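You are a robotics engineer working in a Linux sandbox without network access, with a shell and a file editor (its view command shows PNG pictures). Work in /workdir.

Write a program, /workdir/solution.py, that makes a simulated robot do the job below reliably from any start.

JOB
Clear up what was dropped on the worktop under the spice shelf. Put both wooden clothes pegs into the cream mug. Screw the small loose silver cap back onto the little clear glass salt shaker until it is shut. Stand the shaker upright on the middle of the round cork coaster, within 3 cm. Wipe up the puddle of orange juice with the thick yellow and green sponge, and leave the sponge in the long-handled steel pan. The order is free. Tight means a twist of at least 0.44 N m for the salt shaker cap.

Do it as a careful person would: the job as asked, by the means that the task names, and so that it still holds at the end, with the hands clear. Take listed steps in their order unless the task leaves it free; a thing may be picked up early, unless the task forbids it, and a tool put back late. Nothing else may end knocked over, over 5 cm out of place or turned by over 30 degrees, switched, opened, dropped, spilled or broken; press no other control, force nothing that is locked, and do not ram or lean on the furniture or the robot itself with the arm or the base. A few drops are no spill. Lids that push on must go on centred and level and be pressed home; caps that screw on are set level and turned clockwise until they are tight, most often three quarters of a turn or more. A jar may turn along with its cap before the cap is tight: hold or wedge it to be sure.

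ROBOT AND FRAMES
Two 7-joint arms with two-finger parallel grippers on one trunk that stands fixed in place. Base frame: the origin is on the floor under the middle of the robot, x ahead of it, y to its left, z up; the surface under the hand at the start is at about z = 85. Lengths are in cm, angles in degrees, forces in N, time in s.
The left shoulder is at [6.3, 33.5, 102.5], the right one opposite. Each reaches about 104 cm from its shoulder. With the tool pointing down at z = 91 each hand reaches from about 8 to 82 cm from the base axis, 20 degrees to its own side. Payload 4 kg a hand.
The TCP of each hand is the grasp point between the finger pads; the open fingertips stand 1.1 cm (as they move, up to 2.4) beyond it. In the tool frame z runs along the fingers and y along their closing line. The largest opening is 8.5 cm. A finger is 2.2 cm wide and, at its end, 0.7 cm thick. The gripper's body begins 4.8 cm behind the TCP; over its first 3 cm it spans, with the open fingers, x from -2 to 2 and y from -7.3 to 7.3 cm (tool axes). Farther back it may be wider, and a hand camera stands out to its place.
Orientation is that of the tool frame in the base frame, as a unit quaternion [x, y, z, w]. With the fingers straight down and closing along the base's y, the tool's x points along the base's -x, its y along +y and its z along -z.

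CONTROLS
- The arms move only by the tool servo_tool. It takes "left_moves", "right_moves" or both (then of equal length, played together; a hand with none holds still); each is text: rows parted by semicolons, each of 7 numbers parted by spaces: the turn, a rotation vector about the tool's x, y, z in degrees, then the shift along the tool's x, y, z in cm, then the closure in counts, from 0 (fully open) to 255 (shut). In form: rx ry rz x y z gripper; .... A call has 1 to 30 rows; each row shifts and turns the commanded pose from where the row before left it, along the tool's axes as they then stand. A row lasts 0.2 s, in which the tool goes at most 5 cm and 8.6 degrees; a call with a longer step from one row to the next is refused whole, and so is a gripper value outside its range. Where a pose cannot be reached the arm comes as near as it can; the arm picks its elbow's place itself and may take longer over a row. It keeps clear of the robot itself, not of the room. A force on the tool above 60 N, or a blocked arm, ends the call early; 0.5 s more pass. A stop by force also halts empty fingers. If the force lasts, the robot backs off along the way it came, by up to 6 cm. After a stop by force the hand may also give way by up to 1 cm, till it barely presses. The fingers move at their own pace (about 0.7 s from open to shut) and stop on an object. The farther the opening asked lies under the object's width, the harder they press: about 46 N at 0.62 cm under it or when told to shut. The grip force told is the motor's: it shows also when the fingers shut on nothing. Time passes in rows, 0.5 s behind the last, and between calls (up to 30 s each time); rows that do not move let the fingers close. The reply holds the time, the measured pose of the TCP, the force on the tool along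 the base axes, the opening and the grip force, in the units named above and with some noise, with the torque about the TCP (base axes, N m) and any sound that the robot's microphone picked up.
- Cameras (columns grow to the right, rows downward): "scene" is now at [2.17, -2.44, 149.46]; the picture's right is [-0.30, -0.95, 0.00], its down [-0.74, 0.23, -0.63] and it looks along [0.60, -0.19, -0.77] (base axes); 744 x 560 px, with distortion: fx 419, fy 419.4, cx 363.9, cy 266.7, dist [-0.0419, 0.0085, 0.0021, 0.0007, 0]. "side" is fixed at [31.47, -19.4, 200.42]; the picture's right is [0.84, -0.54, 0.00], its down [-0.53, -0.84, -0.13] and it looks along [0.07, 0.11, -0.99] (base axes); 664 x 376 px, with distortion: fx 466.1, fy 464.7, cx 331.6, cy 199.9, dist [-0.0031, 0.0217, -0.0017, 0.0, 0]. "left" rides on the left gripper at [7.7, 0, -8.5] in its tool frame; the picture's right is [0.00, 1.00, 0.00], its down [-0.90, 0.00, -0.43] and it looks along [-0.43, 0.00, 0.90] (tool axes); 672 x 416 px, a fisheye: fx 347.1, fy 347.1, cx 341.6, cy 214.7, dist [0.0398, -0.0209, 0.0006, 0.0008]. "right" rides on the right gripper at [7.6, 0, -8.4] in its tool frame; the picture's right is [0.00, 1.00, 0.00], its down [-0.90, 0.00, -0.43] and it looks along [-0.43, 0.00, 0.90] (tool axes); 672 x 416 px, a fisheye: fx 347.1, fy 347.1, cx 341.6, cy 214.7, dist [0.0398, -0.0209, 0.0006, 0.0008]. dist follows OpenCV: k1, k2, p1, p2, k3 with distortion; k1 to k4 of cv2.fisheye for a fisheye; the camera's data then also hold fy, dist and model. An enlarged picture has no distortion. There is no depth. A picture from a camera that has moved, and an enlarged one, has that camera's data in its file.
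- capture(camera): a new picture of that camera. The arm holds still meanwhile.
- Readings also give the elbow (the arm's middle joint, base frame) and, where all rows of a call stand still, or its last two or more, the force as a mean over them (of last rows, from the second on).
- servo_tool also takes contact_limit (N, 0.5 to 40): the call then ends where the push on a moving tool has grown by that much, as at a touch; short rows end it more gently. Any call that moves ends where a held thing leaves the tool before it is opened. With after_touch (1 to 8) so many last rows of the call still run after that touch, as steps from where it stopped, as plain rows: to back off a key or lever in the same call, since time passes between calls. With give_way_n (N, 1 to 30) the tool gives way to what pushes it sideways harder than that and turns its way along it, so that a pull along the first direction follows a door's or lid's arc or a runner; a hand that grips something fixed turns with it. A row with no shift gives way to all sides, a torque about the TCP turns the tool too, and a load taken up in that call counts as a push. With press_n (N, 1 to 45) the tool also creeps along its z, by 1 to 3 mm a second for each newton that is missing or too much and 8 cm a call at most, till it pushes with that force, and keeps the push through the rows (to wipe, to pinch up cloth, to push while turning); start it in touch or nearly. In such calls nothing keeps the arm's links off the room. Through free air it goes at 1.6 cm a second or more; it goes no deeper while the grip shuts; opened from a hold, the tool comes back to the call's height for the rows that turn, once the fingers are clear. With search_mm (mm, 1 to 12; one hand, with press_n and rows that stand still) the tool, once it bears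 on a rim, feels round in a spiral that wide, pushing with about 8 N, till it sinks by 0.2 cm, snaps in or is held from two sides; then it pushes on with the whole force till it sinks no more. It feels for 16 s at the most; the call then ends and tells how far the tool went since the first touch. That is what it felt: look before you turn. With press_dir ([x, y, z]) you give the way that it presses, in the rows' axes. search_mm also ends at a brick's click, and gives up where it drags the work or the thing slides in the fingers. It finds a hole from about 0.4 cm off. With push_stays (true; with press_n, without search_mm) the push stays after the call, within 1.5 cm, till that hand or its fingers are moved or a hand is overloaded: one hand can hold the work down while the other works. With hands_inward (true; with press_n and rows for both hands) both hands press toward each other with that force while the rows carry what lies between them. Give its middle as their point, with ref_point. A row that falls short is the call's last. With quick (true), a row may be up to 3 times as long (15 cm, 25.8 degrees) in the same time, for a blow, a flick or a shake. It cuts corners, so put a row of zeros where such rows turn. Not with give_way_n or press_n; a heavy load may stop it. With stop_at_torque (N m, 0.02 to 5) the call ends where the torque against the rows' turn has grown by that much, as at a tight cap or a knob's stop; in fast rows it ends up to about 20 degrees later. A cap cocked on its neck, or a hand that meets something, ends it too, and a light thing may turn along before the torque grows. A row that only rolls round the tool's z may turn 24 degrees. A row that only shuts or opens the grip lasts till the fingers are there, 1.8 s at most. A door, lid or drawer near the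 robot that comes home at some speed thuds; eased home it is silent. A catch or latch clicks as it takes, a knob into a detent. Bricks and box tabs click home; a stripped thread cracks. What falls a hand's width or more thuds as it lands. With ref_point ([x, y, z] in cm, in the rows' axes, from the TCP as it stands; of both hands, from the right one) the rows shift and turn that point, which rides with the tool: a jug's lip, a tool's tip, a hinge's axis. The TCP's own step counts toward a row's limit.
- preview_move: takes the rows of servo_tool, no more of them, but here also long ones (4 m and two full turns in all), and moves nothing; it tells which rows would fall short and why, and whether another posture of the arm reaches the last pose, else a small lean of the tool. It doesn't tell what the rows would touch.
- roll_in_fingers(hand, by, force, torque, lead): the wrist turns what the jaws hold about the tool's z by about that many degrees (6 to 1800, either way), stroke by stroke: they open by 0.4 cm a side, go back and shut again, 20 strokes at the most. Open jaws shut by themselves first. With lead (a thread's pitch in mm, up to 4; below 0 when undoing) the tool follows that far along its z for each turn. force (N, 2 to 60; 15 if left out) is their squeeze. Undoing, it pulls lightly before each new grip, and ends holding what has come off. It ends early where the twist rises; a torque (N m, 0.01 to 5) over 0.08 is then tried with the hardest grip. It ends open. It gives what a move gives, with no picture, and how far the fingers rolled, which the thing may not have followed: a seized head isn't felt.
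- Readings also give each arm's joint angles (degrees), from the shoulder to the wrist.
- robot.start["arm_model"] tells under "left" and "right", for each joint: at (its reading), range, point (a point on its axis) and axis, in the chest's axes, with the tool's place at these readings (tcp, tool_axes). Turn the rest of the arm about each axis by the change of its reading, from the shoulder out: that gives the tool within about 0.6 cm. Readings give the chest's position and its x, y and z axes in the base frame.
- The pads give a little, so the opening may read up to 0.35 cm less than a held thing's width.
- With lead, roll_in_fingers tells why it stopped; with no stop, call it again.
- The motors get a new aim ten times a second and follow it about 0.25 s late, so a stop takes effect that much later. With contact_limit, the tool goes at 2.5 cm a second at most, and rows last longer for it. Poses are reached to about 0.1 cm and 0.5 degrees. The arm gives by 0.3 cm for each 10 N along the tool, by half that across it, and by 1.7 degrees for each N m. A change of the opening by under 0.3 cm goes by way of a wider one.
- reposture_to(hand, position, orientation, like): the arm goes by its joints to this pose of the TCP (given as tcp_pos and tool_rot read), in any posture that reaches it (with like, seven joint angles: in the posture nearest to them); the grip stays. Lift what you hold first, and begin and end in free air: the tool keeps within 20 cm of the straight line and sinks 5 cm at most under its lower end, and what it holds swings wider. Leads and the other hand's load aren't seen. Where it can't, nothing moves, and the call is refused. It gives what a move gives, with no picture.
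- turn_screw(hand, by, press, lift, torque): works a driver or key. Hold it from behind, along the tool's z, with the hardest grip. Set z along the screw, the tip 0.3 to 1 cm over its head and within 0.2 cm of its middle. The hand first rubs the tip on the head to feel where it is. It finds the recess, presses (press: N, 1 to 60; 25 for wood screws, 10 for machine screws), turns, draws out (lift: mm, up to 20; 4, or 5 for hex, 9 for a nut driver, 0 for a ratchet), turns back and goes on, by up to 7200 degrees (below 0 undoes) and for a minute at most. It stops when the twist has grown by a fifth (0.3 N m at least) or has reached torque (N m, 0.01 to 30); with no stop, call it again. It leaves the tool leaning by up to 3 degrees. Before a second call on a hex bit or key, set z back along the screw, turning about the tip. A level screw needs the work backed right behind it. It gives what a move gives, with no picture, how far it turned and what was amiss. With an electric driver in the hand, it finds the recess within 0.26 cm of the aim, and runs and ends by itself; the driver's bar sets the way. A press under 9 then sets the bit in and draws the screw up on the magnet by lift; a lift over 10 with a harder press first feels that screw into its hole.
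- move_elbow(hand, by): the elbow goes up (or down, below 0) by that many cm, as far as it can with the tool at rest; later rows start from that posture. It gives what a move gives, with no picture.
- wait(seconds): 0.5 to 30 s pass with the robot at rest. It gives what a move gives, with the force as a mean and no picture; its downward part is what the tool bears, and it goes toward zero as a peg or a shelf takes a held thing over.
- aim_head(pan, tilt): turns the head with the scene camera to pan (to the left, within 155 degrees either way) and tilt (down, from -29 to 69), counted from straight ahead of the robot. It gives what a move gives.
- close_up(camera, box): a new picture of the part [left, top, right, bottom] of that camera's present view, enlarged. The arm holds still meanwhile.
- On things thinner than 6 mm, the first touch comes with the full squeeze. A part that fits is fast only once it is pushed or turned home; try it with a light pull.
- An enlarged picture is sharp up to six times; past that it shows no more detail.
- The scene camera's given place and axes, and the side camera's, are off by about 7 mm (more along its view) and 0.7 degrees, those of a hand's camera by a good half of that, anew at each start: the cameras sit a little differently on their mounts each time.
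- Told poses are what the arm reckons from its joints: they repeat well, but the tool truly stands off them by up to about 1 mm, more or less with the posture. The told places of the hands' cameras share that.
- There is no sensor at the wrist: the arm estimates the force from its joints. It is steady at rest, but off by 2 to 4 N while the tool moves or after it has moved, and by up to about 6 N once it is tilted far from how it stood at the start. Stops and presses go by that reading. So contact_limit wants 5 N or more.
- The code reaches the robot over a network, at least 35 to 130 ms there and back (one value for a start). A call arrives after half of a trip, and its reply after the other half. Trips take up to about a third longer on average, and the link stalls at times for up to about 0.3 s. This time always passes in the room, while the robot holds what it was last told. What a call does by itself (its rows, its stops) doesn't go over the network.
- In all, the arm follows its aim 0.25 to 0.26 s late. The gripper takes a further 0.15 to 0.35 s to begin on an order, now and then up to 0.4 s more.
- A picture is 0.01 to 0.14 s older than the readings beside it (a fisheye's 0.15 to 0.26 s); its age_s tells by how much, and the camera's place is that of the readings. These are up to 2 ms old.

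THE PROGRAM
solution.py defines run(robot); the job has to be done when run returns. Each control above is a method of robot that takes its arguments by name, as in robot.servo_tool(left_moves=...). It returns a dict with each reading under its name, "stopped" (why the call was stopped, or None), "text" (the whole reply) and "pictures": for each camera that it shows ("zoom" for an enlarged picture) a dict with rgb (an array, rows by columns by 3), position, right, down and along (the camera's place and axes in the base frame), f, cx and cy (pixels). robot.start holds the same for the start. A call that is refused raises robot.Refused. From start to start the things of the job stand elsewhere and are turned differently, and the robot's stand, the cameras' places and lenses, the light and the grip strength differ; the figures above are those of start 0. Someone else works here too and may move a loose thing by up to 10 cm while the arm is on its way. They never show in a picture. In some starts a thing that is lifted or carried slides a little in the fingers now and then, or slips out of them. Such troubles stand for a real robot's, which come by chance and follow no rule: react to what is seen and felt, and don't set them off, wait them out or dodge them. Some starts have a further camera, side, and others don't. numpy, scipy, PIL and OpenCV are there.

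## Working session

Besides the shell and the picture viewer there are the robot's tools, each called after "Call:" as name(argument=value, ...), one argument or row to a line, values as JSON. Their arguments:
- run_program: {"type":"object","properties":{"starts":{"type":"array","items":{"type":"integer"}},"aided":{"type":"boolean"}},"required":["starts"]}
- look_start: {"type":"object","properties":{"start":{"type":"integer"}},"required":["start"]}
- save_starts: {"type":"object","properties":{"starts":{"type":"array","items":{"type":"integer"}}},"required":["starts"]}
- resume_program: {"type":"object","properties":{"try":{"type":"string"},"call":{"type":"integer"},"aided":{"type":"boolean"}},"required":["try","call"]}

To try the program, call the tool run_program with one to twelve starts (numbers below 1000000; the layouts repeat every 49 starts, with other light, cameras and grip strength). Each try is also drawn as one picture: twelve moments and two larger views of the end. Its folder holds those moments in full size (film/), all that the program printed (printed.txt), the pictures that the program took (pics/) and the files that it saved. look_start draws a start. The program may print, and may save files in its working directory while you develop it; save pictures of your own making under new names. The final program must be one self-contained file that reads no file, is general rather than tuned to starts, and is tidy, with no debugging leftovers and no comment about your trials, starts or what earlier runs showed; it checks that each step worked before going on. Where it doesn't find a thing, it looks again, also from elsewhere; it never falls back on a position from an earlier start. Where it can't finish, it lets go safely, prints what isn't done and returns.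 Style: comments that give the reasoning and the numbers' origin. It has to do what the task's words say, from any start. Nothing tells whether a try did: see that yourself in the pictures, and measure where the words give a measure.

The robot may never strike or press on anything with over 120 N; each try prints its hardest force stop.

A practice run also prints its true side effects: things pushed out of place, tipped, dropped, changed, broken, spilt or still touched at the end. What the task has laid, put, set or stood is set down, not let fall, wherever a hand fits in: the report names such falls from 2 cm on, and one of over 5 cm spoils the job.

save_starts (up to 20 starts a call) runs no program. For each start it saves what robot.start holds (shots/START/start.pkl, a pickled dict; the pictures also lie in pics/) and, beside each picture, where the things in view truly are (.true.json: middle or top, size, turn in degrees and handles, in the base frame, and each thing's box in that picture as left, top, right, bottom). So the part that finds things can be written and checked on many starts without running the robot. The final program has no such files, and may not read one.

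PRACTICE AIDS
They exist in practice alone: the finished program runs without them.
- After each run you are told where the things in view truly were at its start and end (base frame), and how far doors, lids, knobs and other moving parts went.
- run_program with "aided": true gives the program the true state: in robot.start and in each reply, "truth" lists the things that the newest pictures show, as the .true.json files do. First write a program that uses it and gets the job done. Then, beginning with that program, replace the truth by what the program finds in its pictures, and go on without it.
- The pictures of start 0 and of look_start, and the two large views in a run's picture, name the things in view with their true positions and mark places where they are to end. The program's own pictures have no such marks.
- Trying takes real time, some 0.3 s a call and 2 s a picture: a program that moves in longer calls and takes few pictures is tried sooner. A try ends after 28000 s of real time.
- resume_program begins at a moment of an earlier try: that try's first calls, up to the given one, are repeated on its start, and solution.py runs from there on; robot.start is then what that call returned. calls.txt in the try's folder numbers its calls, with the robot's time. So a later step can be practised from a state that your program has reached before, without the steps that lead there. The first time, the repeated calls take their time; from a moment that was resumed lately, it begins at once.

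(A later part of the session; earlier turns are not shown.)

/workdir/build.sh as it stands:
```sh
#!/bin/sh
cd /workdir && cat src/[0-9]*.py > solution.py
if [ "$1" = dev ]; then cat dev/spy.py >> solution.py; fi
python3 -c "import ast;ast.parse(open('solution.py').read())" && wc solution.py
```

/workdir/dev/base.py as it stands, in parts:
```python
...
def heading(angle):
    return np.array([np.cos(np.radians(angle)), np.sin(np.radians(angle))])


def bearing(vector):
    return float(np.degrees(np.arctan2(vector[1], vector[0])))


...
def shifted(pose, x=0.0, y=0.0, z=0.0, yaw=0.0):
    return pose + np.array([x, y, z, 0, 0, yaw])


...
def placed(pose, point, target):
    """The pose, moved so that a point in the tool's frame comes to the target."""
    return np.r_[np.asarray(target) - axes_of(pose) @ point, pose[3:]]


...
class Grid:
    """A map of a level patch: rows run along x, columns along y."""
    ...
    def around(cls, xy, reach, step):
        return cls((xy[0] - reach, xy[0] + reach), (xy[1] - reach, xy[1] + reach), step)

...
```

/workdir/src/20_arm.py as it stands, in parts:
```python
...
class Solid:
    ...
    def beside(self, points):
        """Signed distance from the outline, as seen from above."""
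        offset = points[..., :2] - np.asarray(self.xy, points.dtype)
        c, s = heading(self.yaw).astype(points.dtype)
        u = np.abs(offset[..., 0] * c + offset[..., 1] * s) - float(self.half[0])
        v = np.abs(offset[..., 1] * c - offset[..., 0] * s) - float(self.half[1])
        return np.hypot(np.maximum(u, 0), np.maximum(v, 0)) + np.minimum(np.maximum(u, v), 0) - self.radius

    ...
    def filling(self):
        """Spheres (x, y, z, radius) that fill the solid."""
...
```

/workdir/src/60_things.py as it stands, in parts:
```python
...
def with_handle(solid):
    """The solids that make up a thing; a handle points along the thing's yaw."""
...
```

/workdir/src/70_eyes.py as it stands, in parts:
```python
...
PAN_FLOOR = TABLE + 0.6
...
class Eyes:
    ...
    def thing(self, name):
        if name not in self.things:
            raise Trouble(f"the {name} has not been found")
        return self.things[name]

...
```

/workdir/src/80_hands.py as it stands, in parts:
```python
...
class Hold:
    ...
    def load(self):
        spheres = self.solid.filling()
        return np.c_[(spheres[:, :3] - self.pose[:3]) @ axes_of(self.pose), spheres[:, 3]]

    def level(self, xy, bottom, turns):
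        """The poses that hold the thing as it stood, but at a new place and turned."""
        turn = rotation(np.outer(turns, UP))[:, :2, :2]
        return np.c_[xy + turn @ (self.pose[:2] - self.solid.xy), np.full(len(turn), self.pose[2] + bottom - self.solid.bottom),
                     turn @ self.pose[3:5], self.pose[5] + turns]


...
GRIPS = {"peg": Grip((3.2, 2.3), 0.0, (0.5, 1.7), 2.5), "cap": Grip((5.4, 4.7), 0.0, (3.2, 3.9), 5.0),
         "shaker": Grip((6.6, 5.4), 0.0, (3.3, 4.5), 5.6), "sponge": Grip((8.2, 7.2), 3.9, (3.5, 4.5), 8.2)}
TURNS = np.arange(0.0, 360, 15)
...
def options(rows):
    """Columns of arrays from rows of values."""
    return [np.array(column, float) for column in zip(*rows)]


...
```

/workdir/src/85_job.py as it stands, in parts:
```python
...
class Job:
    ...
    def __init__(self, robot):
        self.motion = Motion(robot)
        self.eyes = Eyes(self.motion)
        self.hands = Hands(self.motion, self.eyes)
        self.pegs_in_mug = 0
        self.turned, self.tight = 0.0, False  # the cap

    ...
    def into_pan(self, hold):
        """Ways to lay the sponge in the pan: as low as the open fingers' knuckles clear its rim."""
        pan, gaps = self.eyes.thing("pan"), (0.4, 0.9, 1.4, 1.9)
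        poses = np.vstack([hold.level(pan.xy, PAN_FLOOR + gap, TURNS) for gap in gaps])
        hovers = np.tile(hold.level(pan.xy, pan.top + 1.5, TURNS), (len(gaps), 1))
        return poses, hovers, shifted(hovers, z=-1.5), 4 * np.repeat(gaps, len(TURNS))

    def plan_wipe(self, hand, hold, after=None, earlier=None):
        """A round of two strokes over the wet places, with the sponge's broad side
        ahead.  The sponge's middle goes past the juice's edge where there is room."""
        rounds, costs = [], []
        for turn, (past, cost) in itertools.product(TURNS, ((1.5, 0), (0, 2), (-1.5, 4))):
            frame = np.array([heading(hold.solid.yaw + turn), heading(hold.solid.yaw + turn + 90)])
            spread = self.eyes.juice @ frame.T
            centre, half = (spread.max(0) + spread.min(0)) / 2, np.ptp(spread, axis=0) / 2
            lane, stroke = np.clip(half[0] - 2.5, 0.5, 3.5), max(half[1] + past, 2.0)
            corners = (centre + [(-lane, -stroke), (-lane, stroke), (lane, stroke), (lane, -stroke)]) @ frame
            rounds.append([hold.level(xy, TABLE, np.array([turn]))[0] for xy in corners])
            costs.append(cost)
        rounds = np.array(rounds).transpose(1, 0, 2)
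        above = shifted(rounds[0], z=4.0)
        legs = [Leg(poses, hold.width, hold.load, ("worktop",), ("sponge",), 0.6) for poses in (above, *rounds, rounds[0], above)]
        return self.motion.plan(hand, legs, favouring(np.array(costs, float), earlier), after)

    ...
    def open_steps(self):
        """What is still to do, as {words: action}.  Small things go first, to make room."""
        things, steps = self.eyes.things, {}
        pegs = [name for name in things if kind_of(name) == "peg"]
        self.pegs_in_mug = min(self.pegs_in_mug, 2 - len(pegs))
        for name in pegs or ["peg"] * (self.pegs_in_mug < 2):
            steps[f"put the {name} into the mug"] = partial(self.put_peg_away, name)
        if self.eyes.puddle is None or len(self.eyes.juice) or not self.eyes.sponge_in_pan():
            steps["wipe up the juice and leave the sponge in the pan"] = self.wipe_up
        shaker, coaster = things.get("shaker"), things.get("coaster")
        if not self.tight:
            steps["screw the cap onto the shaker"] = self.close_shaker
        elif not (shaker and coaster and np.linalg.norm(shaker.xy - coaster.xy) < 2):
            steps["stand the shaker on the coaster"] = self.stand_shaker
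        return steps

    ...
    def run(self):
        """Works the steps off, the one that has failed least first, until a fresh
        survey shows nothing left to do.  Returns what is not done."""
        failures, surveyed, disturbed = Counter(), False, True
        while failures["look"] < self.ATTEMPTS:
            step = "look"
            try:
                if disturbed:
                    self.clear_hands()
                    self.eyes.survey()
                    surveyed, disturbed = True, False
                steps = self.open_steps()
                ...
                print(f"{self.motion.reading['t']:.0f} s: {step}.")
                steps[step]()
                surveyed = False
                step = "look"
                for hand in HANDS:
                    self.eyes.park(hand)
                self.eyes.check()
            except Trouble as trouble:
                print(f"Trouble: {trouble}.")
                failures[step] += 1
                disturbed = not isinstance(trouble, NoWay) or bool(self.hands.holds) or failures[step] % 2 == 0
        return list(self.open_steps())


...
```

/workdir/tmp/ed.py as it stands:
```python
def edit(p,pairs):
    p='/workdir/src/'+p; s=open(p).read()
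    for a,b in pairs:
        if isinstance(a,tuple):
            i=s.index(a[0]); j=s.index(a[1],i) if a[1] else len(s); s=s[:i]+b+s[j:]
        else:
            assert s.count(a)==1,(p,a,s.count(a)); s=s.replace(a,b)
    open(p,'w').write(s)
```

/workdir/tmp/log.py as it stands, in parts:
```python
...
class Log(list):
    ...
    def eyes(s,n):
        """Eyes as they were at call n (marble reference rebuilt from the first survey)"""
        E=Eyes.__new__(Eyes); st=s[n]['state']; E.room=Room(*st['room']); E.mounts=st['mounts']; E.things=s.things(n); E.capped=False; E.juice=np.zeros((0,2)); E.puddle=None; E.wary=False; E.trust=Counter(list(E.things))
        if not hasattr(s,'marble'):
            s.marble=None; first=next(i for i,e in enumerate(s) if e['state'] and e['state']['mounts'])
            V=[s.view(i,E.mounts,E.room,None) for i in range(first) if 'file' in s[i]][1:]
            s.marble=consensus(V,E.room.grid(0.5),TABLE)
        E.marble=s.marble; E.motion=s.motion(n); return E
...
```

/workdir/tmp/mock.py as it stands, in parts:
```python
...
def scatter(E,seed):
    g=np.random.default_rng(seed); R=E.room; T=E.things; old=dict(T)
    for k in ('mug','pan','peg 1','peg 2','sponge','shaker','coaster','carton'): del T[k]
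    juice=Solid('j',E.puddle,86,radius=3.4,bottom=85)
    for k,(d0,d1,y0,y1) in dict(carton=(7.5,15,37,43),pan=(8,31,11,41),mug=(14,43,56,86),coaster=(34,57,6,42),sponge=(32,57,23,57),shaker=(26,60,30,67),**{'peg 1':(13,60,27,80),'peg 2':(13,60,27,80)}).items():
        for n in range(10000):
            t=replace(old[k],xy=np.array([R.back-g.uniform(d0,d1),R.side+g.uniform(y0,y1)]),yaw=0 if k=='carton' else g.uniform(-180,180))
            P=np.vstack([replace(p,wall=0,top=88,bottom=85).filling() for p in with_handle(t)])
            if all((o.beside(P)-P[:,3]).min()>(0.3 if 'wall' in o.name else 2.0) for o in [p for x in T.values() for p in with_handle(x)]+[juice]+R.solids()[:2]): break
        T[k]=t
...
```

```bash
cd /workdir/tmp; export OMP_NUM_THREADS=1; python3 - <<'E'
from ed import edit
edit('80_hands.py',[('3.9, (3.5, 4.5), 8.2)}','3.9, (3.5, 4.5), 7.2)}')])
edit('85_job.py',[(('        """Ways to lay the sponge in the pan','    def plan_wipe'),'''        """Ways to lay the sponge in the pan: as low as the open fingers' knuckles clear its rim.
        Far under the shelf the hand must lean more over the rim than it can inside the pan."""
        pan, middle, rows = self.eyes.thing("pan"), hold.load[:, :3].mean(0), []
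        for gap, ahead, tip in itertools.product((0.4, 0.9, 1.4, 1.9), (0, 1), (0, 12)):
            for pose in hold.level(pan.xy, PAN_FLOOR + gap, TURNS):
                way = heading(bearing(pose[3:5]))
                hover = placed(pose + np.r_[0, 0, 0, tip * way, 0], middle, np.r_[pan.xy + ahead * way, pan.top + 3.1 + tip / 12])
                rows.append((shifted(pose, *ahead * way), hover, shifted(hover, z=-1.5), 4 * gap + ahead + tip / 6))
        return options(rows)

''')])
E
(python3 mock.py 26 $(seq 100 2 119) > a.txt 2>&1 & python3 mock.py $(seq 101 2 121) > b.txt 2>&1; wait); cat a.txt b.txt | sed 's/Trouble: //g' | cut -c1-700
```

```text
26 [] 289s/143s peg 1 r L45 y75 ->L15 y195 z86.7 | peg 2 r L45 y89 ->L15 y195 z86.7 | sponge r L28 y21 ->L28 y126 z87.0 | shaker l L40 y-75 ->L40 y-75 z85.0 | cap r L0 y75 | hold y15 top 45-60 | shaker r L40 y-60 ->L40 y-75 z85.6
Traceback (most recent call last):
  File "/workdir/tmp/mock.py", line 97, in <module>
    for i in sys.argv[1:]: mock(int(i))
                           ~~~~^^^^^^^^
  File "/workdir/tmp/mock.py", line 94, in mock
    t=time.time(); left=job.run(); lib.print=P
                        ~~~~~~~^^
  File "/workdir/src/85_job.py", line 404, in run
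    self.eyes.survey()
    ~~~~~~~~~~~~~~~~^^
  File "/workdir/tmp/mock.py", line 70, in survey
    if seed>=100: scatter(E,seed)
                  ~~~~~~~^^^^^^^^
  File "/workdir/tmp/mock.py", line 49, in scatter
    if all((o.beside(P)-P[:,3]).min()>(0.3 if 'wall' in o.name else 2.0) for o in [p for x in T.values() for p in with_handle(x)]+[juice]+R.solids()[:2]): break
       ~~~^^^^^^^^^^^^^^^^^^^^^^^^^^^^^^^^^^^^^^^^^^^^^^^^^^^^^^^^^^^^^^^^^^^^^^^^^^^^^^^^^^^^^^^^^^^^^^^^^^^^^^^^^^^^^^^^^^^^^^^^^^^^^^^^^^^^^^^^^^^^^^^
  File "/workdir/tmp/mock.py", line 49, in <genexpr>
    if all((o.beside(P)-P[:,3]).min()>(0.3 if 'wall' in o.name else 2.0) for o in [p for x in T.values() for p in with_handle(x)]+[juice]+R.solids()[:2]): break
           ~~~~~~~~~~~~~~~~~~~~~~~~^^
ValueError: zero-size array to reduction operation minimum which has no identity
Traceback (most recent call last):
  File "/workdir/tmp/mock.py", line 97, in <module>
    for i in sys.argv[1:]: mock(int(i))
                           ~~~~^^^^^^^^
  File "/workdir/tmp/mock.py", line 94, in mock
    t=time.time(); left=job.run(); lib.print=P
                        ~~~~~~~^^
  File "/workdir/src/85_job.py", line 404, in run
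    self.eyes.survey()
    ~~~~~~~~~~~~~~~~^^
  File "/workdir/tmp/mock.py", line 70, in survey
    if seed>=100: scatter(E,seed)
                  ~~~~~~~^^^^^^^^
  File "/workdir/tmp/mock.py", line 49, in scatter
    if all((o.beside(P)-P[:,3]).min()>(0.3 if 'wall' in o.name else 2.0) for o in [p for x in T.values() for p in with_handle(x)]+[juice]+R.solids()[:2]): break
       ~~~^^^^^^^^^^^^^^^^^^^^^^^^^^^^^^^^^^^^^^^^^^^^^^^^^^^^^^^^^^^^^^^^^^^^^^^^^^^^^^^^^^^^^^^^^^^^^^^^^^^^^^^^^^^^^^^^^^^^^^^^^^^^^^^^^^^^^^^^^^^^^^^
  File "/workdir/tmp/mock.py", line 49, in <genexpr>
    if all((o.beside(P)-P[:,3]).min()>(0.3 if 'wall' in o.name else 2.0) for o in [p for x in T.values() for p in with_handle(x)]+[juice]+R.solids()[:2]): break
           ~~~~~~~~~~~~~~~~~~~~~~~~^^
ValueError: zero-size array to reduction operation minimum which has no identity
```

```bash
cd /workdir/tmp; export OMP_NUM_THREADS=1; python3 - <<'E'
s=open('mock.py').read()
s=s.replace("P=np.vstack([replace(p,wall=0,top=88,bottom=85).filling() for p in with_handle(t)])","G=Grid.around(t.xy,23,0.4).xy.reshape(-1,2); P=np.vstack([G[p.beside(G)<0] for p in with_handle(t)]); P=np.c_[P,0*P]")
open('mock.py','w').write(s)
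E
(timeout 560 python3 mock.py $(seq 100 2 119) > a.txt 2>&1 & timeout 560 python3 mock.py $(seq 101 2 121) > b.txt 2>&1; wait); cat a.txt b.txt | sed 's/Trouble: //g' | cut -c1-700
```

```text
100 [] 287s/66s peg 1 l L45 y5 ->L15 y120 z86.7 | peg 2 r L30 y9 ->L30 y45 z87.5 | sponge r L28 y29 ->L28 y134 z87.0 | cap r L0 y105 | hold y-135 top 230-40 | shaker l L60 y-105 ->L60 y-105 z85.6
102 [] 294s/91s peg 1 l L45 y-139 ->L15 y-165 z86.7 | peg 2 l L45 y-153 ->L15 y-180 z86.7 | sponge r L15 y14 ->L15 y-1 z86.5 | shaker l L40 y-75 ->L40 y-75 z85.0 | cap r L0 y60 | hold y15 top 45-60 | shaker l L40 y-90 ->L40 y-105 z85.6
104 [] 269s/75s peg 1 r L15 y-57 ->L60 y-105 z90.1 | peg 2 r L30 y69 ->L30 y180 z87.5 | sponge r L28 y-136 ->L28 y44 z87.0 | cap r L0 y-60 | hold y-90 top -70-40 | shaker l L40 y-90 ->L40 y-90 z85.6
106 [] 322s/97s drag r [-3.  4.] L45 y-60 | !!('the peg 1 could not be taken where it lay, and has been drawn into the open.',) | peg 2 l L30 y-166 ->L45 y-165 z88.7 | !!('no hand has a way to take the sponge.',) | shaker l L40 y-75 ->L40 y-75 z85.0 | cap r L0 y-30 | hold y-105 top -75-60 | shaker r L40 y-75 ->L40 y-75 z85.6 | peg 1 l L45 y-2 ->L30 y-180 z87.5 | sponge r L28 y69 ->L28 y-36 z87.0
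108 [] 273s/69s peg 1 l L30 y-89 ->L30 y-165 z86.7 | peg 2 r L30 y93 ->L30 y195 z87.5 | sponge r L28 y124 ->L28 y-26 z87.0 | cap r L0 y-30 | hold y30 top 50-40 | shaker l L40 y-90 ->L40 y-90 z85.6
110 [] 312s/62s drag r [-2. -9.] L45 y60 | !!('the peg 1 could not be taken where it lay, and has been drawn into the open.',) | peg 2 l L45 y20 ->L15 y135 z86.7 | !!('no hand has a way to take the sponge.',) | shaker l L40 y-105 ->L40 y-105 z85.0 | cap r L0 y-30 | hold y-90 top -60-60 | shaker r L40 y-60 ->L40 y-75 z85.6 | peg 1 l L30 y-62 ->L30 y-135 z88.7 | sponge r L15 y-11 ->L15 y-26 z86.5
112 [] 284s/78s peg 1 l L45 y-9 ->L15 y-135 z86.7 | peg 2 l L45 y24 ->L15 y135 z86.7 | sponge r L15 y-112 ->L15 y-22 z86.5 | shaker l L40 y-75 ->L40 y-75 z85.0 | cap r L0 y45 | hold y-15 top 15-60 | shaker r L40 y-45 ->L40 y-60 z85.6
101 [] 266s/79s peg 1 l L45 y-55 ->L15 y-75 z86.7 | peg 2 l L45 y20 ->L15 y75 z86.7 | sponge r L15 y11 ->L15 y-4 z86.5 | cap r L0 y120 | hold y-150 top 230-40 | shaker l L60 y-105 ->L60 y-105 z85.6
103 [] 290s/61s peg 1 l L45 y-61 ->L15 y-105 z86.7 | drag l [2. 9.] L15 y15 | !!('the peg 2 could not be taken where it lay, and has been drawn into the open.',) | sponge r L15 y54 ->L15 y-6 z86.5 | cap r L0 y-45 | hold y-120 top -100-40 | shaker r L40 y-60 ->L40 y-90 z85.6 | peg 2 l L30 y4 ->L15 y90 z86.7
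105 [] 276s/71s peg 1 r L45 y79 ->L15 y150 z86.7 | peg 2 l L0 y-129 ->L45 y-150 z90.1 | sponge r L15 y103 ->L15 y-2 z86.5 | cap l L0 y-60 | hold y120 top -205-40 | shaker l L40 y-105 ->L40 y-105 z85.6
107 [] 269s/84s peg 1 l L45 y-41 ->L30 y-165 z87.5 | peg 2 r L30 y105 ->L45 y210 z88.7 | sponge r L28 y101 ->L28 y-4 z87.0 | cap r L0 y-75 | hold y-105 top -85-40 | shaker r L40 y-60 ->L40 y-90 z85.6
109 [] 281s/88s peg 1 l L45 y68 ->L15 y135 z86.7 | peg 2 l L45 y-85 ->L15 y-135 z86.7 | sponge r L15 y-15 ->L15 y-30 z86.5 | shaker l L40 y-75 ->L40 y-75 z85.0 | cap r L0 y45 | hold y0 top 30-60 | shaker r L40 y-60 ->L40 y-75 z85.6
111 [] 258s/74s peg 1 l L45 y65 ->L15 y150 z86.7 | peg 2 r L30 y-44 ->L45 y-120 z88.7 | sponge r L15 y-30 ->L15 y-30 z86.5 | cap r L0 y-75 | hold y-105 top -85-40 | shaker r L40 y-45 ->L40 y-60 z85.6
113 [] 267s/73s peg 1 l L30 y1 ->L45 y150 z88.7 | peg 2 l L45 y-130 ->L45 y-150 z88.7 | sponge r L15 y-64 ->L15 y-49 z86.5 | cap r L0 y-90 | hold y-120 top -85-40 | shaker l L40 y-90 ->L40 y-75 z85.6
```

```bash
cd /workdir/tmp; export OMP_NUM_THREADS=1; python3 - <<'E'
from ed import edit
edit('85_job.py',[('''        self.pegs_in_mug = 0
''','''        self.failures = Counter()  # by step
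        self.pegs_in_mug = 0
'''),
('''        if not self.tight:
            steps["screw the cap onto the shaker"] = self.close_shaker
        elif not (shaker and coaster and np.linalg.norm(shaker.xy - coaster.xy) < 2):
            steps["stand''','''        capping = "screw the cap onto the shaker"
        if not self.tight:
            steps[capping] = self.close_shaker
        standing = shaker and coaster and np.linalg.norm(shaker.xy - coaster.xy) < 2
        if not standing and (self.tight or self.failures[capping] >= self.ATTEMPTS):
            steps["stand'''),
('failures, surveyed, disturbed = Counter(), False, True','failures, surveyed, disturbed = self.failures, False, True')])
E
cd ..; ./build.sh dev
```

```text
  2200  13522 113020 solution.py
```

Call:
run_program(
  starts=[10,26,27,7,8,9,11,12,15,16,25,29],
  aided=true,
)

```text
start 10: the program ran to its end; ended at 836 s after 481 calls; force stops 0; side effects: mug was pushed out of place; picture: runs/031_start10/film.png
truly, at the start (base frame, cm): clothes peg middle [69.0, 12.4, 85.5], turned 142.0 degrees; mug middle [56.3, 12.3, 89.7], turned 12.0 degrees; clothes peg middle [69.8, -23.3, 85.5], turned -66.0 degrees; salt shaker middle [27.1, -25.8, 88.9], turned 55.0 degrees; coaster top [47.3, -50.8, 85.6], turned -25.0 degrees; sponge middle [34.5, -10.9, 86.6]; milk pan middle [73.1, -43.3, 89.9], turned 39.0 degrees; salt shaker cap middle [39.0, 1.4, 85.7], turned -90.0 degrees; lid middle [77.5, 10.0, 111.7], turned -90.0 degrees; scouring pad middle [37.0, 14.4, 85.5], turned -2.0 degrees; spice bottle middle [69.7, -2.0, 139.0], turned -74.0 degrees; spice bottle middle [70.9, 5.5, 139.0], turned -83.0 degrees; spice bottle middle [69.7, 13.0, 139.0], turned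 -92.0 degrees; spice bottle middle [70.9, -9.5, 139.0], turned -65.0 degrees; sunflower oil bottle middle [77.5, 10.0, 98.6], turned -90.0 degrees; clothes peg leg middle [68.1, 12.3, 85.5], turned to -0.0 degrees (shut 0.0, open 11.0)
truly, at the end (base frame, cm): clothes peg middle [54.9, 13.8, 89.6], turned 64.0 degrees; mug middle [55.4, 15.3, 89.7], turned 63.0 degrees; clothes peg middle [54.4, 13.7, 88.0], turned -71.0 degrees; salt shaker middle [47.4, -50.5, 89.5], turned 65.0 degrees; coaster top [47.3, -50.8, 85.6], turned -25.0 degrees; sponge middle [67.1, -47.9, 87.1]; milk pan middle [73.1, -43.3, 89.9], turned 39.0 degrees; salt shaker cap middle [47.4, -50.5, 93.1], turned -27.0 degrees; tap spout middle [70.0, 56.3, 112.2], turned to 0.0 degrees (shut 0.0, open 60.0); coaster middle [47.3, -50.8, 85.3], turned -25.0 degrees; spice jar middle [69.7, -30.0, 137.2], turned -50.0 degrees; clothes peg leg middle [54.8, 14.2, 90.5], turned to -0.0 degrees (shut 0.0, open 11.0); spice jar middle [68.7, -21.0, 137.2], turned -90.0 degrees; lid middle [77.5, -22.6, 105.1], turned -90.0 degrees; scouring pad middle [37.0, 14.4, 85.5], turned -2.0 degrees; spice bottle middle [69.7, 28.0, 139.0], turned -110.0 degrees
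truly, parts that move: clothes peg leg turns from 0 (shut) to 11 (open) degrees: -0 at the start, -0 to -0 on the way, -0 at the end; tap spout turns from 0 (shut) to 60 (open) degrees: 0 at the start, 0 to 0 on the way, 0 at the end; tap lever turns from 0 (shut) to 40 (open) degrees: 0 at the start, 0 to 0 on the way, 0 at the end; sink unit cupboard drawer slides from 0 (shut) to 475 (open) mm: 0 at the start, 0 to 0 on the way, 0 at the end; clothes peg leg turns from 0 (shut) to 11 (open) degrees: -0 at the start, -0 to -0 on the way, -0 at the end; clothes peg leg turns from 0 (shut) to 11 (open) degrees: -0 at the start, -0 to -0 on the way, -0 at the end; clothes peg leg turns from 0 (shut) to 11 (open) degrees: 11 at the start, 11 to 11 on the way, 11 at the end; clothes peg leg turns from 0 (shut) to 11 (open) degrees: 11 at the start, 11 to 11 on the way, 11 at the end
[51] 79 s: put the peg 1 into the mug.
[72] 128 s: put the peg 2 into the mug.
[80] Trouble: the peg 2 could not be taken where it lay, and has been drawn into the open.
[126] 213 s: put the peg 1 into the mug.
[130] Trouble: the left hand finds no way to the peg 1 any more.
[174] 283 s: wipe up the juice and leave the sponge in the pan.
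[210] 368 s: screw the cap onto the shaker.
[283] 547 s: stand the shaker on the coaster.
[303] 586 s: put the peg 1 into the mug.
[311] Trouble: the peg 1 could not be taken where it lay, and has been drawn into the open.
[350] 651 s: put the peg 1 into the mug.
[370] 700 s: put the peg into the mug.
[370] Trouble: the peg has not been found.
[408] 741 s: put the peg into the mug.
[408] Trouble: the peg has not been found.
[445] 788 s: put the peg into the mug.
[445] Trouble: the peg has not been found.
[482] 836 s: put the peg into the mug.
[482] Trouble: the peg has not been found.

start 26: the program ran to its end; ended at 351 s after 188 calls; force stops 0; side effects: salt shaker is still touched; picture: runs/031_start26/film.png
truly, at the start (base frame, cm): clothes peg middle [47.7, 5.5, 85.5], turned -105.0 degrees; mug middle [53.8, 17.6, 89.7], turned -159.0 degrees; clothes peg middle [57.6, -18.6, 85.5], turned -91.0 degrees; salt shaker middle [57.6, -9.2, 88.9], turned -154.0 degrees; coaster top [40.8, -27.1, 85.6], turned -160.0 degrees; sponge middle [35.4, -12.1, 86.6]; milk pan middle [72.8, -43.3, 89.9], turned -129.0 degrees; coaster middle [40.8, -27.1, 85.3], turned -160.0 degrees; salt shaker cap middle [39.0, 7.7, 85.7], turned -90.0 degrees; scouring pad middle [37.0, 20.7, 85.5], turned -2.0 degrees; clothes peg leg middle [48.1, 4.7, 85.5], turned to -0.0 degrees (shut 0.0, open 11.0); clothes peg leg middle [58.2, -19.3, 85.5], turned to -0.0 degrees (shut 0.0, open 11.0); spice jar middle [68.7, -16.0, 137.2], turned -90.0 degrees; spice jar middle [69.7, -25.0, 137.2], turned -50.0 degrees; jar lid middle [68.7, -16.0, 141.4], turned -90.0 degrees; jar lid middle [69.7, -25.0, 141.4], turned -50.0 degrees
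truly, at the end (base frame, cm): clothes peg middle [55.6, 18.2, 87.9], turned 34.0 degrees; mug middle [53.8, 17.6, 89.7], turned -159.0 degrees; clothes peg middle [54.8, 18.9, 88.9], turned 43.0 degrees; salt shaker middle [57.6, -9.3, 88.9], turned -154.0 degrees; coaster top [40.8, -27.1, 85.6], turned -160.0 degrees; sponge middle [78.4, -37.5, 87.1]; milk pan middle [73.0, -43.1, 89.9], turned -129.0 degrees; long life milk carton middle [77.5, -16.3, 95.1], turned -90.0 degrees; sink unit cupboard drawer middle [47.4, -19.2, 72.8], slid to 0.0 (shut 0.0, open 47.5); lid middle [77.5, -16.3, 105.1], turned -90.0 degrees; salt shaker cap middle [39.0, 7.7, 85.7], turned -90.0 degrees; coaster middle [40.8, -27.1, 85.3], turned -160.0 degrees; clothes peg leg middle [55.8, 19.1, 88.3], turned to -0.0 degrees (shut 0.0, open 11.0); clothes peg leg middle [55.0, 19.8, 89.0], turned to -0.0 degrees (shut 0.0, open 11.0); sunflower oil bottle middle [77.5, 15.0, 98.6], turned -90.0 degrees; scouring pad middle [37.0, 20.7, 85.5], turned -2.0 degrees
truly, parts that move: clothes peg leg turns from 0 (shut) to 11 (open) degrees: -0 at the start, -0 to -0 on the way, -0 at the end; clothes peg leg turns from 0 (shut) to 11 (open) degrees: -0 at the start, -0 to -0 on the way, -0 at the end; tap spout turns from 0 (shut) to 60 (open) degrees: 0 at the start, 0 to 0 on the way, 0 at the end; clothes peg leg turns from 0 (shut) to 11 (open) degrees: -0 at the start, -0 to -0 on the way, -0 at the end; tap lever turns from 0 (shut) to 40 (open) degrees: 0 at the start, 0 to 0 on the way, 0 at the end; sink unit cupboard drawer slides from 0 (shut) to 475 (open) mm: 0 at the start, 0 to 0 on the way, 0 at the end; clothes peg leg turns from 0 (shut) to 11 (open) degrees: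 -0 at the start, -0 to -0 on the way, -0 at the end; clothes peg leg turns from 0 (shut) to 11 (open) degrees: -0 at the start, -0 to -0 on the way, -0 at the end
[53] 75 s: put the peg 1 into the mug.
[86] 144 s: put the peg 2 into the mug.
[108] 194 s: wipe up the juice and leave the sponge in the pan.
[145] 286 s: screw the cap onto the shaker.
[159] Trouble: the left hand met something on its way in: stopped in row 3 (left hand): the force on the tool changed by as much as was asked; the commanded pose now lies on the row's line, as far along as the tool got.
[165] Trouble: the left hand met something on its way in: stopped in row 3 (left hand): the force on the tool changed by as much as was asked; the commanded pose now lies on the row's line, as far along as the tool got.
[171] Trouble: the left hand met something on its way in: stopped in row 3 (left hand): the force on the tool changed by as much as was asked; the commanded pose now lies on the row's line, as far along as the tool got.
[177] Trouble: the left hand met something on its way in: stopped in row 4 (left hand): the force on the tool changed by as much as was asked; the commanded pose now lies on the row's line, as far along as the tool got.
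[183] Trouble: the left hand met something on its way in: stopped in row 4 (left hand): the force on the tool changed by as much as was asked; the commanded pose now lies on the row's line, as far along as the tool got.
[189] Trouble: the left hand met something on its way in: stopped in row 3 (left hand): the force on the tool changed by as much as was asked; the commanded pose now lies on the row's line, as far along as the tool got.
[189] Not done: screw the cap onto the shaker.

start 27: the program ran to its end; ended at 855 s after 504 calls; force stops 0; side effects: none; picture: runs/031_start27/film.png
truly, at the start (base frame, cm): clothes peg middle [70.8, 8.6, 85.5], turned 86.0 degrees; mug middle [65.1, 22.5, 89.7], turned -167.0 degrees; clothes peg middle [54.1, 2.4, 85.5], turned 77.0 degrees; salt shaker middle [37.0, 6.6, 88.9], turned 77.0 degrees; coaster top [39.1, -25.4, 85.6], turned 77.0 degrees; sponge middle [32.5, -10.1, 86.6]; milk pan middle [65.1, -30.4, 89.9], turned -11.0 degrees; coaster middle [39.1, -25.4, 85.3], turned 77.0 degrees; salt shaker cap middle [39.0, 12.5, 85.7], turned -90.0 degrees; scouring pad middle [37.0, 25.5, 85.5], turned -2.0 degrees; spice jar middle [68.7, -16.0, 137.2], turned -90.0 degrees; spice bottle middle [69.7, 18.0, 139.0], turned -92.0 degrees; spice bottle middle [70.9, 10.5, 139.0], turned -83.0 degrees; spice bottle middle [69.7, 3.0, 139.0], turned -74.0 degrees; clothes peg leg middle [53.7, 3.3, 85.5], turned to -0.0 degrees (shut 0.0, open 11.0); jar lid middle [68.7, -16.0, 141.4], turned -90.0 degrees
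truly, at the end (base frame, cm): clothes peg middle [63.6, 5.7, 85.5], turned 86.0 degrees; mug middle [65.1, 22.5, 89.7], turned -167.0 degrees; clothes peg middle [68.0, 23.7, 89.2], turned 63.0 degrees; salt shaker middle [39.3, -25.4, 89.5], turned 113.0 degrees; coaster top [39.1, -25.4, 85.6], turned 77.0 degrees; sponge middle [57.5, -28.8, 87.1]; milk pan middle [65.1, -30.4, 89.9], turned -11.0 degrees; clothes peg leg middle [63.0, 6.5, 85.5], turned to -0.0 degrees (shut 0.0, open 11.0); sunflower oil bottle middle [77.5, 15.0, 98.6], turned -90.0 degrees; clothes peg leg middle [67.6, 24.4, 89.8], turned to -0.0 degrees (shut 0.0, open 11.0); salt shaker cap middle [39.3, -25.4, 93.1], turned 54.0 degrees; long life milk carton middle [77.5, -11.5, 95.1], turned -90.0 degrees; lid middle [77.5, -11.5, 105.1], turned -90.0 degrees; lid middle [77.5, 15.0, 111.7], turned -90.0 degrees; coaster middle [39.1, -25.4, 85.3], turned 77.0 degrees; scouring pad middle [37.0, 25.5, 85.5], turned -2.0 degrees
truly, parts that move: clothes peg leg turns from 0 (shut) to 11 (open) degrees: -0 at the start, -0 to -0 on the way, -0 at the end; tap spout turns from 0 (shut) to 60 (open) degrees: 0 at the start, 0 to 0 on the way, 0 at the end; tap lever turns from 0 (shut) to 40 (open) degrees: 0 at the start, 0 to 0 on the way, 0 at the end; sink unit cupboard drawer slides from 0 (shut) to 475 (open) mm: 0 at the start, 0 to 0 on the way, 0 at the end; clothes peg leg turns from 0 (shut) to 11 (open) degrees: -0 at the start, -0 to -0 on the way, -0 at the end; clothes peg leg turns from 0 (shut) to 11 (open) degrees: -0 at the start, -0 to -0 on the way, -0 at the end; clothes peg leg turns from 0 (shut) to 11 (open) degrees: -0 at the start, -0 to -0 on the way, -0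 at the end; clothes peg leg turns from 0 (shut) to 11 (open) degrees: -0 at the start, -0 to -0 on the way, -0 at the end
[56] 66 s: put the peg 1 into the mug.
[78] 123 s: put the peg 2 into the mug.
[86] Trouble: the peg 2 could not be taken where it lay, and has been drawn into the open.
[132] 209 s: put the peg 1 into the mug.
[140] Trouble: the peg 1 could not be taken where it lay, and has been drawn into the open.
[186] 294 s: wipe up the juice and leave the sponge in the pan.
[223] 374 s: screw the cap onto the shaker.
[297] 531 s: stand the shaker on the coaster.
[317] 567 s: put the peg 1 into the mug.
[325] Trouble: the peg 1 could not be taken where it lay, and has been drawn into the open.
[365] 634 s: put the peg 1 into the mug.
[373] Trouble: the peg 1 could not be taken where it lay, and has been drawn into the open.
[410] 698 s: put the peg 2 into the mug.
[414] Trouble: the peg 2 is not where it was.
[454] 764 s: put the peg 2 into the mug.
[458] Trouble: the peg 2 is not where it was.
[497] 827 s: put the peg 1 into the mug.
[505] Trouble: the peg 1 could not be taken where it lay, and has been drawn into the open.

start 7: the program ran to its end; ended at 514 s after 261 calls; force stops 0; side effects: none; picture: runs/031_start7/film.png
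truly, at the start (base frame, cm): clothes peg middle [41.1, 1.5, 85.5], turned -6.0 degrees; mug middle [57.6, 24.1, 89.7], turned 168.0 degrees; clothes peg middle [30.0, 3.4, 85.5], turned -103.0 degrees; salt shaker middle [41.4, 7.0, 88.9], turned -108.0 degrees; coaster top [33.4, -22.3, 85.6], turned -91.0 degrees; sponge middle [31.1, -9.7, 86.6]; milk pan middle [63.0, -36.8, 89.9], turned -16.0 degrees; salt shaker cap middle [34.8, 10.0, 85.7], turned -90.0 degrees; scouring pad middle [32.8, 23.0, 85.5], turned -2.0 degrees; coaster middle [33.4, -22.3, 85.3], turned -91.0 degrees; clothes peg leg middle [41.9, 2.0, 85.5], turned to -0.0 degrees (shut 0.0, open 11.0); clothes peg leg middle [30.4, 2.6, 85.5], turned to -0.0 degrees (shut 0.0, open 11.0); lid middle [73.3, -14.0, 105.1], turned -90.0 degrees; spice jar middle [68.7, -16.0, 137.2], turned -90.0 degrees; lid middle [77.5, 15.0, 111.7], turned -90.0 degrees; spice jar middle [69.7, -25.0, 137.2], turned -50.0 degrees
truly, at the end (base frame, cm): clothes peg middle [59.5, 23.4, 87.9], turned 27.0 degrees; mug middle [57.6, 24.1, 89.7], turned 168.0 degrees; clothes peg middle [59.4, 23.5, 89.4], turned -9.0 degrees; salt shaker middle [33.3, -22.6, 89.5], turned -121.0 degrees; coaster top [33.4, -22.3, 85.6], turned -91.0 degrees; sponge middle [55.7, -35.0, 87.1]; milk pan middle [63.0, -36.8, 89.9], turned -16.0 degrees; salt shaker cap middle [33.3, -22.6, 93.1], turned 158.0 degrees; coaster middle [33.4, -22.3, 85.3], turned -91.0 degrees; tap spout middle [70.0, 61.3, 112.2], turned to 0.0 degrees (shut 0.0, open 60.0); clothes peg leg middle [59.8, 23.9, 90.2], turned to -0.0 degrees (shut 0.0, open 11.0); clothes peg leg middle [59.8, 24.2, 88.3], turned to -0.0 degrees (shut 0.0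, open 11.0); scouring pad middle [32.8, 23.0, 85.5], turned -2.0 degrees; spice jar middle [69.7, -25.0, 137.2], turned -50.0 degrees; spice bottle middle [69.7, 33.0, 139.0], turned -110.0 degrees; lid middle [73.3, -14.0, 105.1], turned -90.0 degrees
truly, parts that move: clothes peg leg turns from 0 (shut) to 11 (open) degrees: -0 at the start, -0 to -0 on the way, -0 at the end; clothes peg leg turns from 0 (shut) to 11 (open) degrees: -0 at the start, -0 to -0 on the way, -0 at the end; tap spout turns from 0 (shut) to 60 (open) degrees: 0 at the start, 0 to 0 on the way, 0 at the end; clothes peg leg turns from 0 (shut) to 11 (open) degrees: -0 at the start, -0 to -0 on the way, -0 at the end; sink unit cupboard drawer slides from 0 (shut) to 475 (open) mm: 0 at the start, 0 to 0 on the way, 0 at the end; tap lever turns from 0 (shut) to 40 (open) degrees: 0 at the start, 0 to 0 on the way, 0 at the end; clothes peg leg turns from 0 (shut) to 11 (open) degrees: -0 at the start, -0 to -0 on the way, -0 at the end; clothes peg leg turns from 0 (shut) to 11 (open) degrees: -0 at the start, -0 to -0 on the way, -0 at the end
[45] 72 s: put the peg 1 into the mug.
[70] 130 s: put the peg 2 into the mug.
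[93] 186 s: wipe up the juice and leave the sponge in the pan.
[129] 274 s: screw the cap onto the shaker.
[206] 445 s: stand the shaker on the coaster.
[262] All done.

start 8: the program ran to its end; ended at 480 s after 260 calls; force stops 0; side effects: none; picture: runs/031_start8/film.png
truly, at the start (base frame, cm): clothes peg middle [59.5, 25.2, 85.5], turned 122.0 degrees; mug middle [56.3, 13.7, 89.7], turned 122.0 degrees; clothes peg middle [35.6, 4.6, 85.5], turned 2.0 degrees; salt shaker middle [44.6, 8.0, 88.9], turned 122.0 degrees; coaster top [27.7, -35.8, 85.6], turned -19.0 degrees; sponge middle [30.0, -12.5, 86.6]; milk pan middle [66.5, -34.9, 89.9], turned 7.0 degrees; scouring pad middle [31.3, 23.0, 85.5], turned -2.0 degrees; salt shaker cap middle [33.3, 10.0, 85.7], turned -90.0 degrees; lid middle [71.8, -14.0, 105.1], turned -90.0 degrees; clothes peg leg middle [36.3, 5.2, 85.5], turned to -0.0 degrees (shut 0.0, open 11.0); clothes peg leg middle [58.6, 25.5, 85.5], turned to -0.0 degrees (shut 0.0, open 11.0); spice jar middle [68.7, -16.0, 137.2], turned -90.0 degrees; long life milk carton middle [71.8, -14.0, 95.1], turned -90.0 degrees; spice jar middle [69.7, -25.0, 137.2], turned -50.0 degrees; lid middle [77.5, 15.0, 111.7], turned -90.0 degrees
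truly, at the end (base frame, cm): clothes peg middle [57.1, 12.8, 88.7], turned 31.0 degrees; mug middle [56.5, 13.8, 89.7], turned 124.0 degrees; clothes peg middle [58.4, 12.0, 88.9], turned -21.0 degrees; salt shaker middle [27.5, -36.1, 89.5], turned 108.0 degrees; coaster top [27.7, -35.8, 85.6], turned -19.0 degrees; sponge middle [59.0, -35.9, 87.1]; milk pan middle [66.5, -34.9, 89.9], turned 7.0 degrees; salt shaker cap middle [27.5, -36.1, 93.1], turned 22.0 degrees; coaster middle [27.7, -35.8, 85.3], turned -19.0 degrees; tap spout middle [70.0, 61.3, 112.2], turned to 0.0 degrees (shut 0.0, open 60.0); scouring pad middle [31.3, 23.0, 85.5], turned -2.0 degrees; lid middle [71.8, -14.0, 105.1], turned -90.0 degrees; spice jar middle [69.7, -25.0, 137.2], turned -50.0 degrees; spice bottle middle [69.7, 33.0, 139.0], turned -110.0 degrees; tea tin middle [71.7, -39.0, 139.6], turned -82.0 degrees; clothes peg leg middle [57.6, 13.6, 88.8], turned to -0.0 degrees (shut 0.0, open 11.0)
truly, parts that move: clothes peg leg turns from 0 (shut) to 11 (open) degrees: -0 at the start, -0 to -0 on the way, -0 at the end; clothes peg leg turns from 0 (shut) to 11 (open) degrees: -0 at the start, -0 to -0 on the way, -0 at the end; tap spout turns from 0 (shut) to 60 (open) degrees: 0 at the start, 0 to 0 on the way, 0 at the end; clothes peg leg turns from 0 (shut) to 11 (open) degrees: -0 at the start, -0 to -0 on the way, -0 at the end; sink unit cupboard drawer slides from 0 (shut) to 475 (open) mm: 0 at the start, 0 to 0 on the way, 0 at the end; tap lever turns from 0 (shut) to 40 (open) degrees: 0 at the start, 0 to 0 on the way, 0 at the end; clothes peg leg turns from 0 (shut) to 11 (open) degrees: -0 at the start, -0 to -0 on the way, -0 at the end; clothes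 peg leg turns from 0 (shut) to 11 (open) degrees: -0 at the start, -0 to -0 on the way, -0 at the end
[47] 69 s: put the peg 1 into the mug.
[69] 127 s: put the peg 2 into the mug.
[92] 175 s: wipe up the juice and leave the sponge in the pan.
[128] 247 s: screw the cap onto the shaker.
[205] 406 s: stand the shaker on the coaster.
[261] All done.

start 9: the program ran to its end; ended at 673 s after 360 calls; force stops 0; side effects: none; picture: runs/031_start9/film.png
truly, at the start (base frame, cm): clothes peg middle [31.8, -0.5, 85.5], turned -80.0 degrees; mug middle [56.3, 24.5, 89.7], turned 7.0 degrees; clothes peg middle [34.3, -8.8, 85.5], turned -118.0 degrees; salt shaker middle [41.3, -6.0, 88.9], turned -23.0 degrees; coaster top [30.8, -44.2, 85.6], turned 70.0 degrees; sponge middle [37.6, -22.5, 86.6]; milk pan middle [63.0, -33.9, 89.9], turned -80.0 degrees; salt shaker cap middle [39.0, 1.6, 85.7], turned -90.0 degrees; scouring pad middle [37.0, 14.6, 85.5], turned -2.0 degrees; clothes peg leg middle [32.5, -1.1, 85.5], turned to -0.0 degrees (shut 0.0, open 11.0); clothes peg leg middle [34.5, -9.7, 85.5], turned to -0.0 degrees (shut 0.0, open 11.0); coaster middle [30.8, -44.2, 85.3], turned 70.0 degrees; lid middle [77.5, -22.4, 105.1], turned -90.0 degrees; spice bottle middle [69.7, 13.0, 139.0], turned -92.0 degrees; spice bottle middle [70.9, 5.5, 139.0], turned -83.0 degrees; spice bottle middle [69.7, -2.0, 139.0], turned -74.0 degrees
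truly, at the end (base frame, cm): clothes peg middle [54.7, 24.2, 87.9], turned 45.0 degrees; mug middle [56.3, 24.5, 89.7], turned 7.0 degrees; clothes peg middle [53.2, 23.5, 88.8], turned -60.0 degrees; salt shaker middle [30.8, -44.2, 89.5], turned -37.0 degrees; coaster top [30.8, -44.2, 85.6], turned 70.0 degrees; sponge middle [62.0, -26.2, 87.1]; milk pan middle [63.0, -33.9, 89.9], turned -80.0 degrees; salt shaker cap middle [30.8, -44.2, 93.1], turned 155.0 degrees; tap spout middle [70.0, 56.3, 112.2], turned to 0.0 degrees (shut 0.0, open 60.0); coaster middle [30.8, -44.2, 85.3], turned 70.0 degrees; clothes peg leg middle [53.8, 23.5, 89.6], turned to -0.0 degrees (shut 0.0, open 11.0); clothes peg leg middle [54.7, 25.1, 88.3], turned to -0.0 degrees (shut 0.0, open 11.0); scouring pad middle [37.0, 14.6, 85.5], turned -2.0 degrees; lid middle [77.5, -22.4, 105.1], turned -90.0 degrees; spice bottle middle [69.7, 28.0, 139.0], turned -110.0 degrees; tap lever middle [77.8, 50.3, 92.2], turned to 0.0 degrees (shut 0.0, open 40.0)
truly, parts that move: clothes peg leg turns from 0 (shut) to 11 (open) degrees: -0 at the start, -0 to -0 on the way, -0 at the end; clothes peg leg turns from 0 (shut) to 11 (open) degrees: -0 at the start, -0 to -0 on the way, -0 at the end; tap spout turns from 0 (shut) to 60 (open) degrees: 0 at the start, 0 to 0 on the way, 0 at the end; tap lever turns from 0 (shut) to 40 (open) degrees: 0 at the start, 0 to 0 on the way, 0 at the end; clothes peg leg turns from 0 (shut) to 11 (open) degrees: -0 at the start, -0 to -0 on the way, -0 at the end; sink unit cupboard drawer slides from 0 (shut) to 475 (open) mm: 0 at the start, 0 to 0 on the way, 0 at the end; clothes peg leg turns from 0 (shut) to 11 (open) degrees: -0 at the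 start, -0 to -0 on the way, -0 at the end; clothes peg leg turns from 0 (shut) to 11 (open) degrees: -0 at the start, -0 to -0 on the way, -0 at the end
[44] 64 s: put the peg 1 into the mug.
[51] Trouble: the peg 1 is not in the right hand.
[95] 155 s: put the peg 2 into the mug.
[118] 215 s: wipe up the juice and leave the sponge in the pan.
[118] Trouble: no hand has a way to take the sponge.
[118] 215 s: screw the cap onto the shaker.
[194] 374 s: stand the shaker on the coaster.
[206] Trouble: the coaster is not where it was.
[252] 458 s: put the peg 1 into the mug.
[272] 522 s: wipe up the juice and leave the sponge in the pan.
[305] 602 s: stand the shaker on the coaster.
[361] All done.

start 11: the program ran to its end; ended at 789 s after 516 calls; force stops 0; side effects: sponge was laid on the spill, not wiped over it; picture: runs/031_start11/film.png
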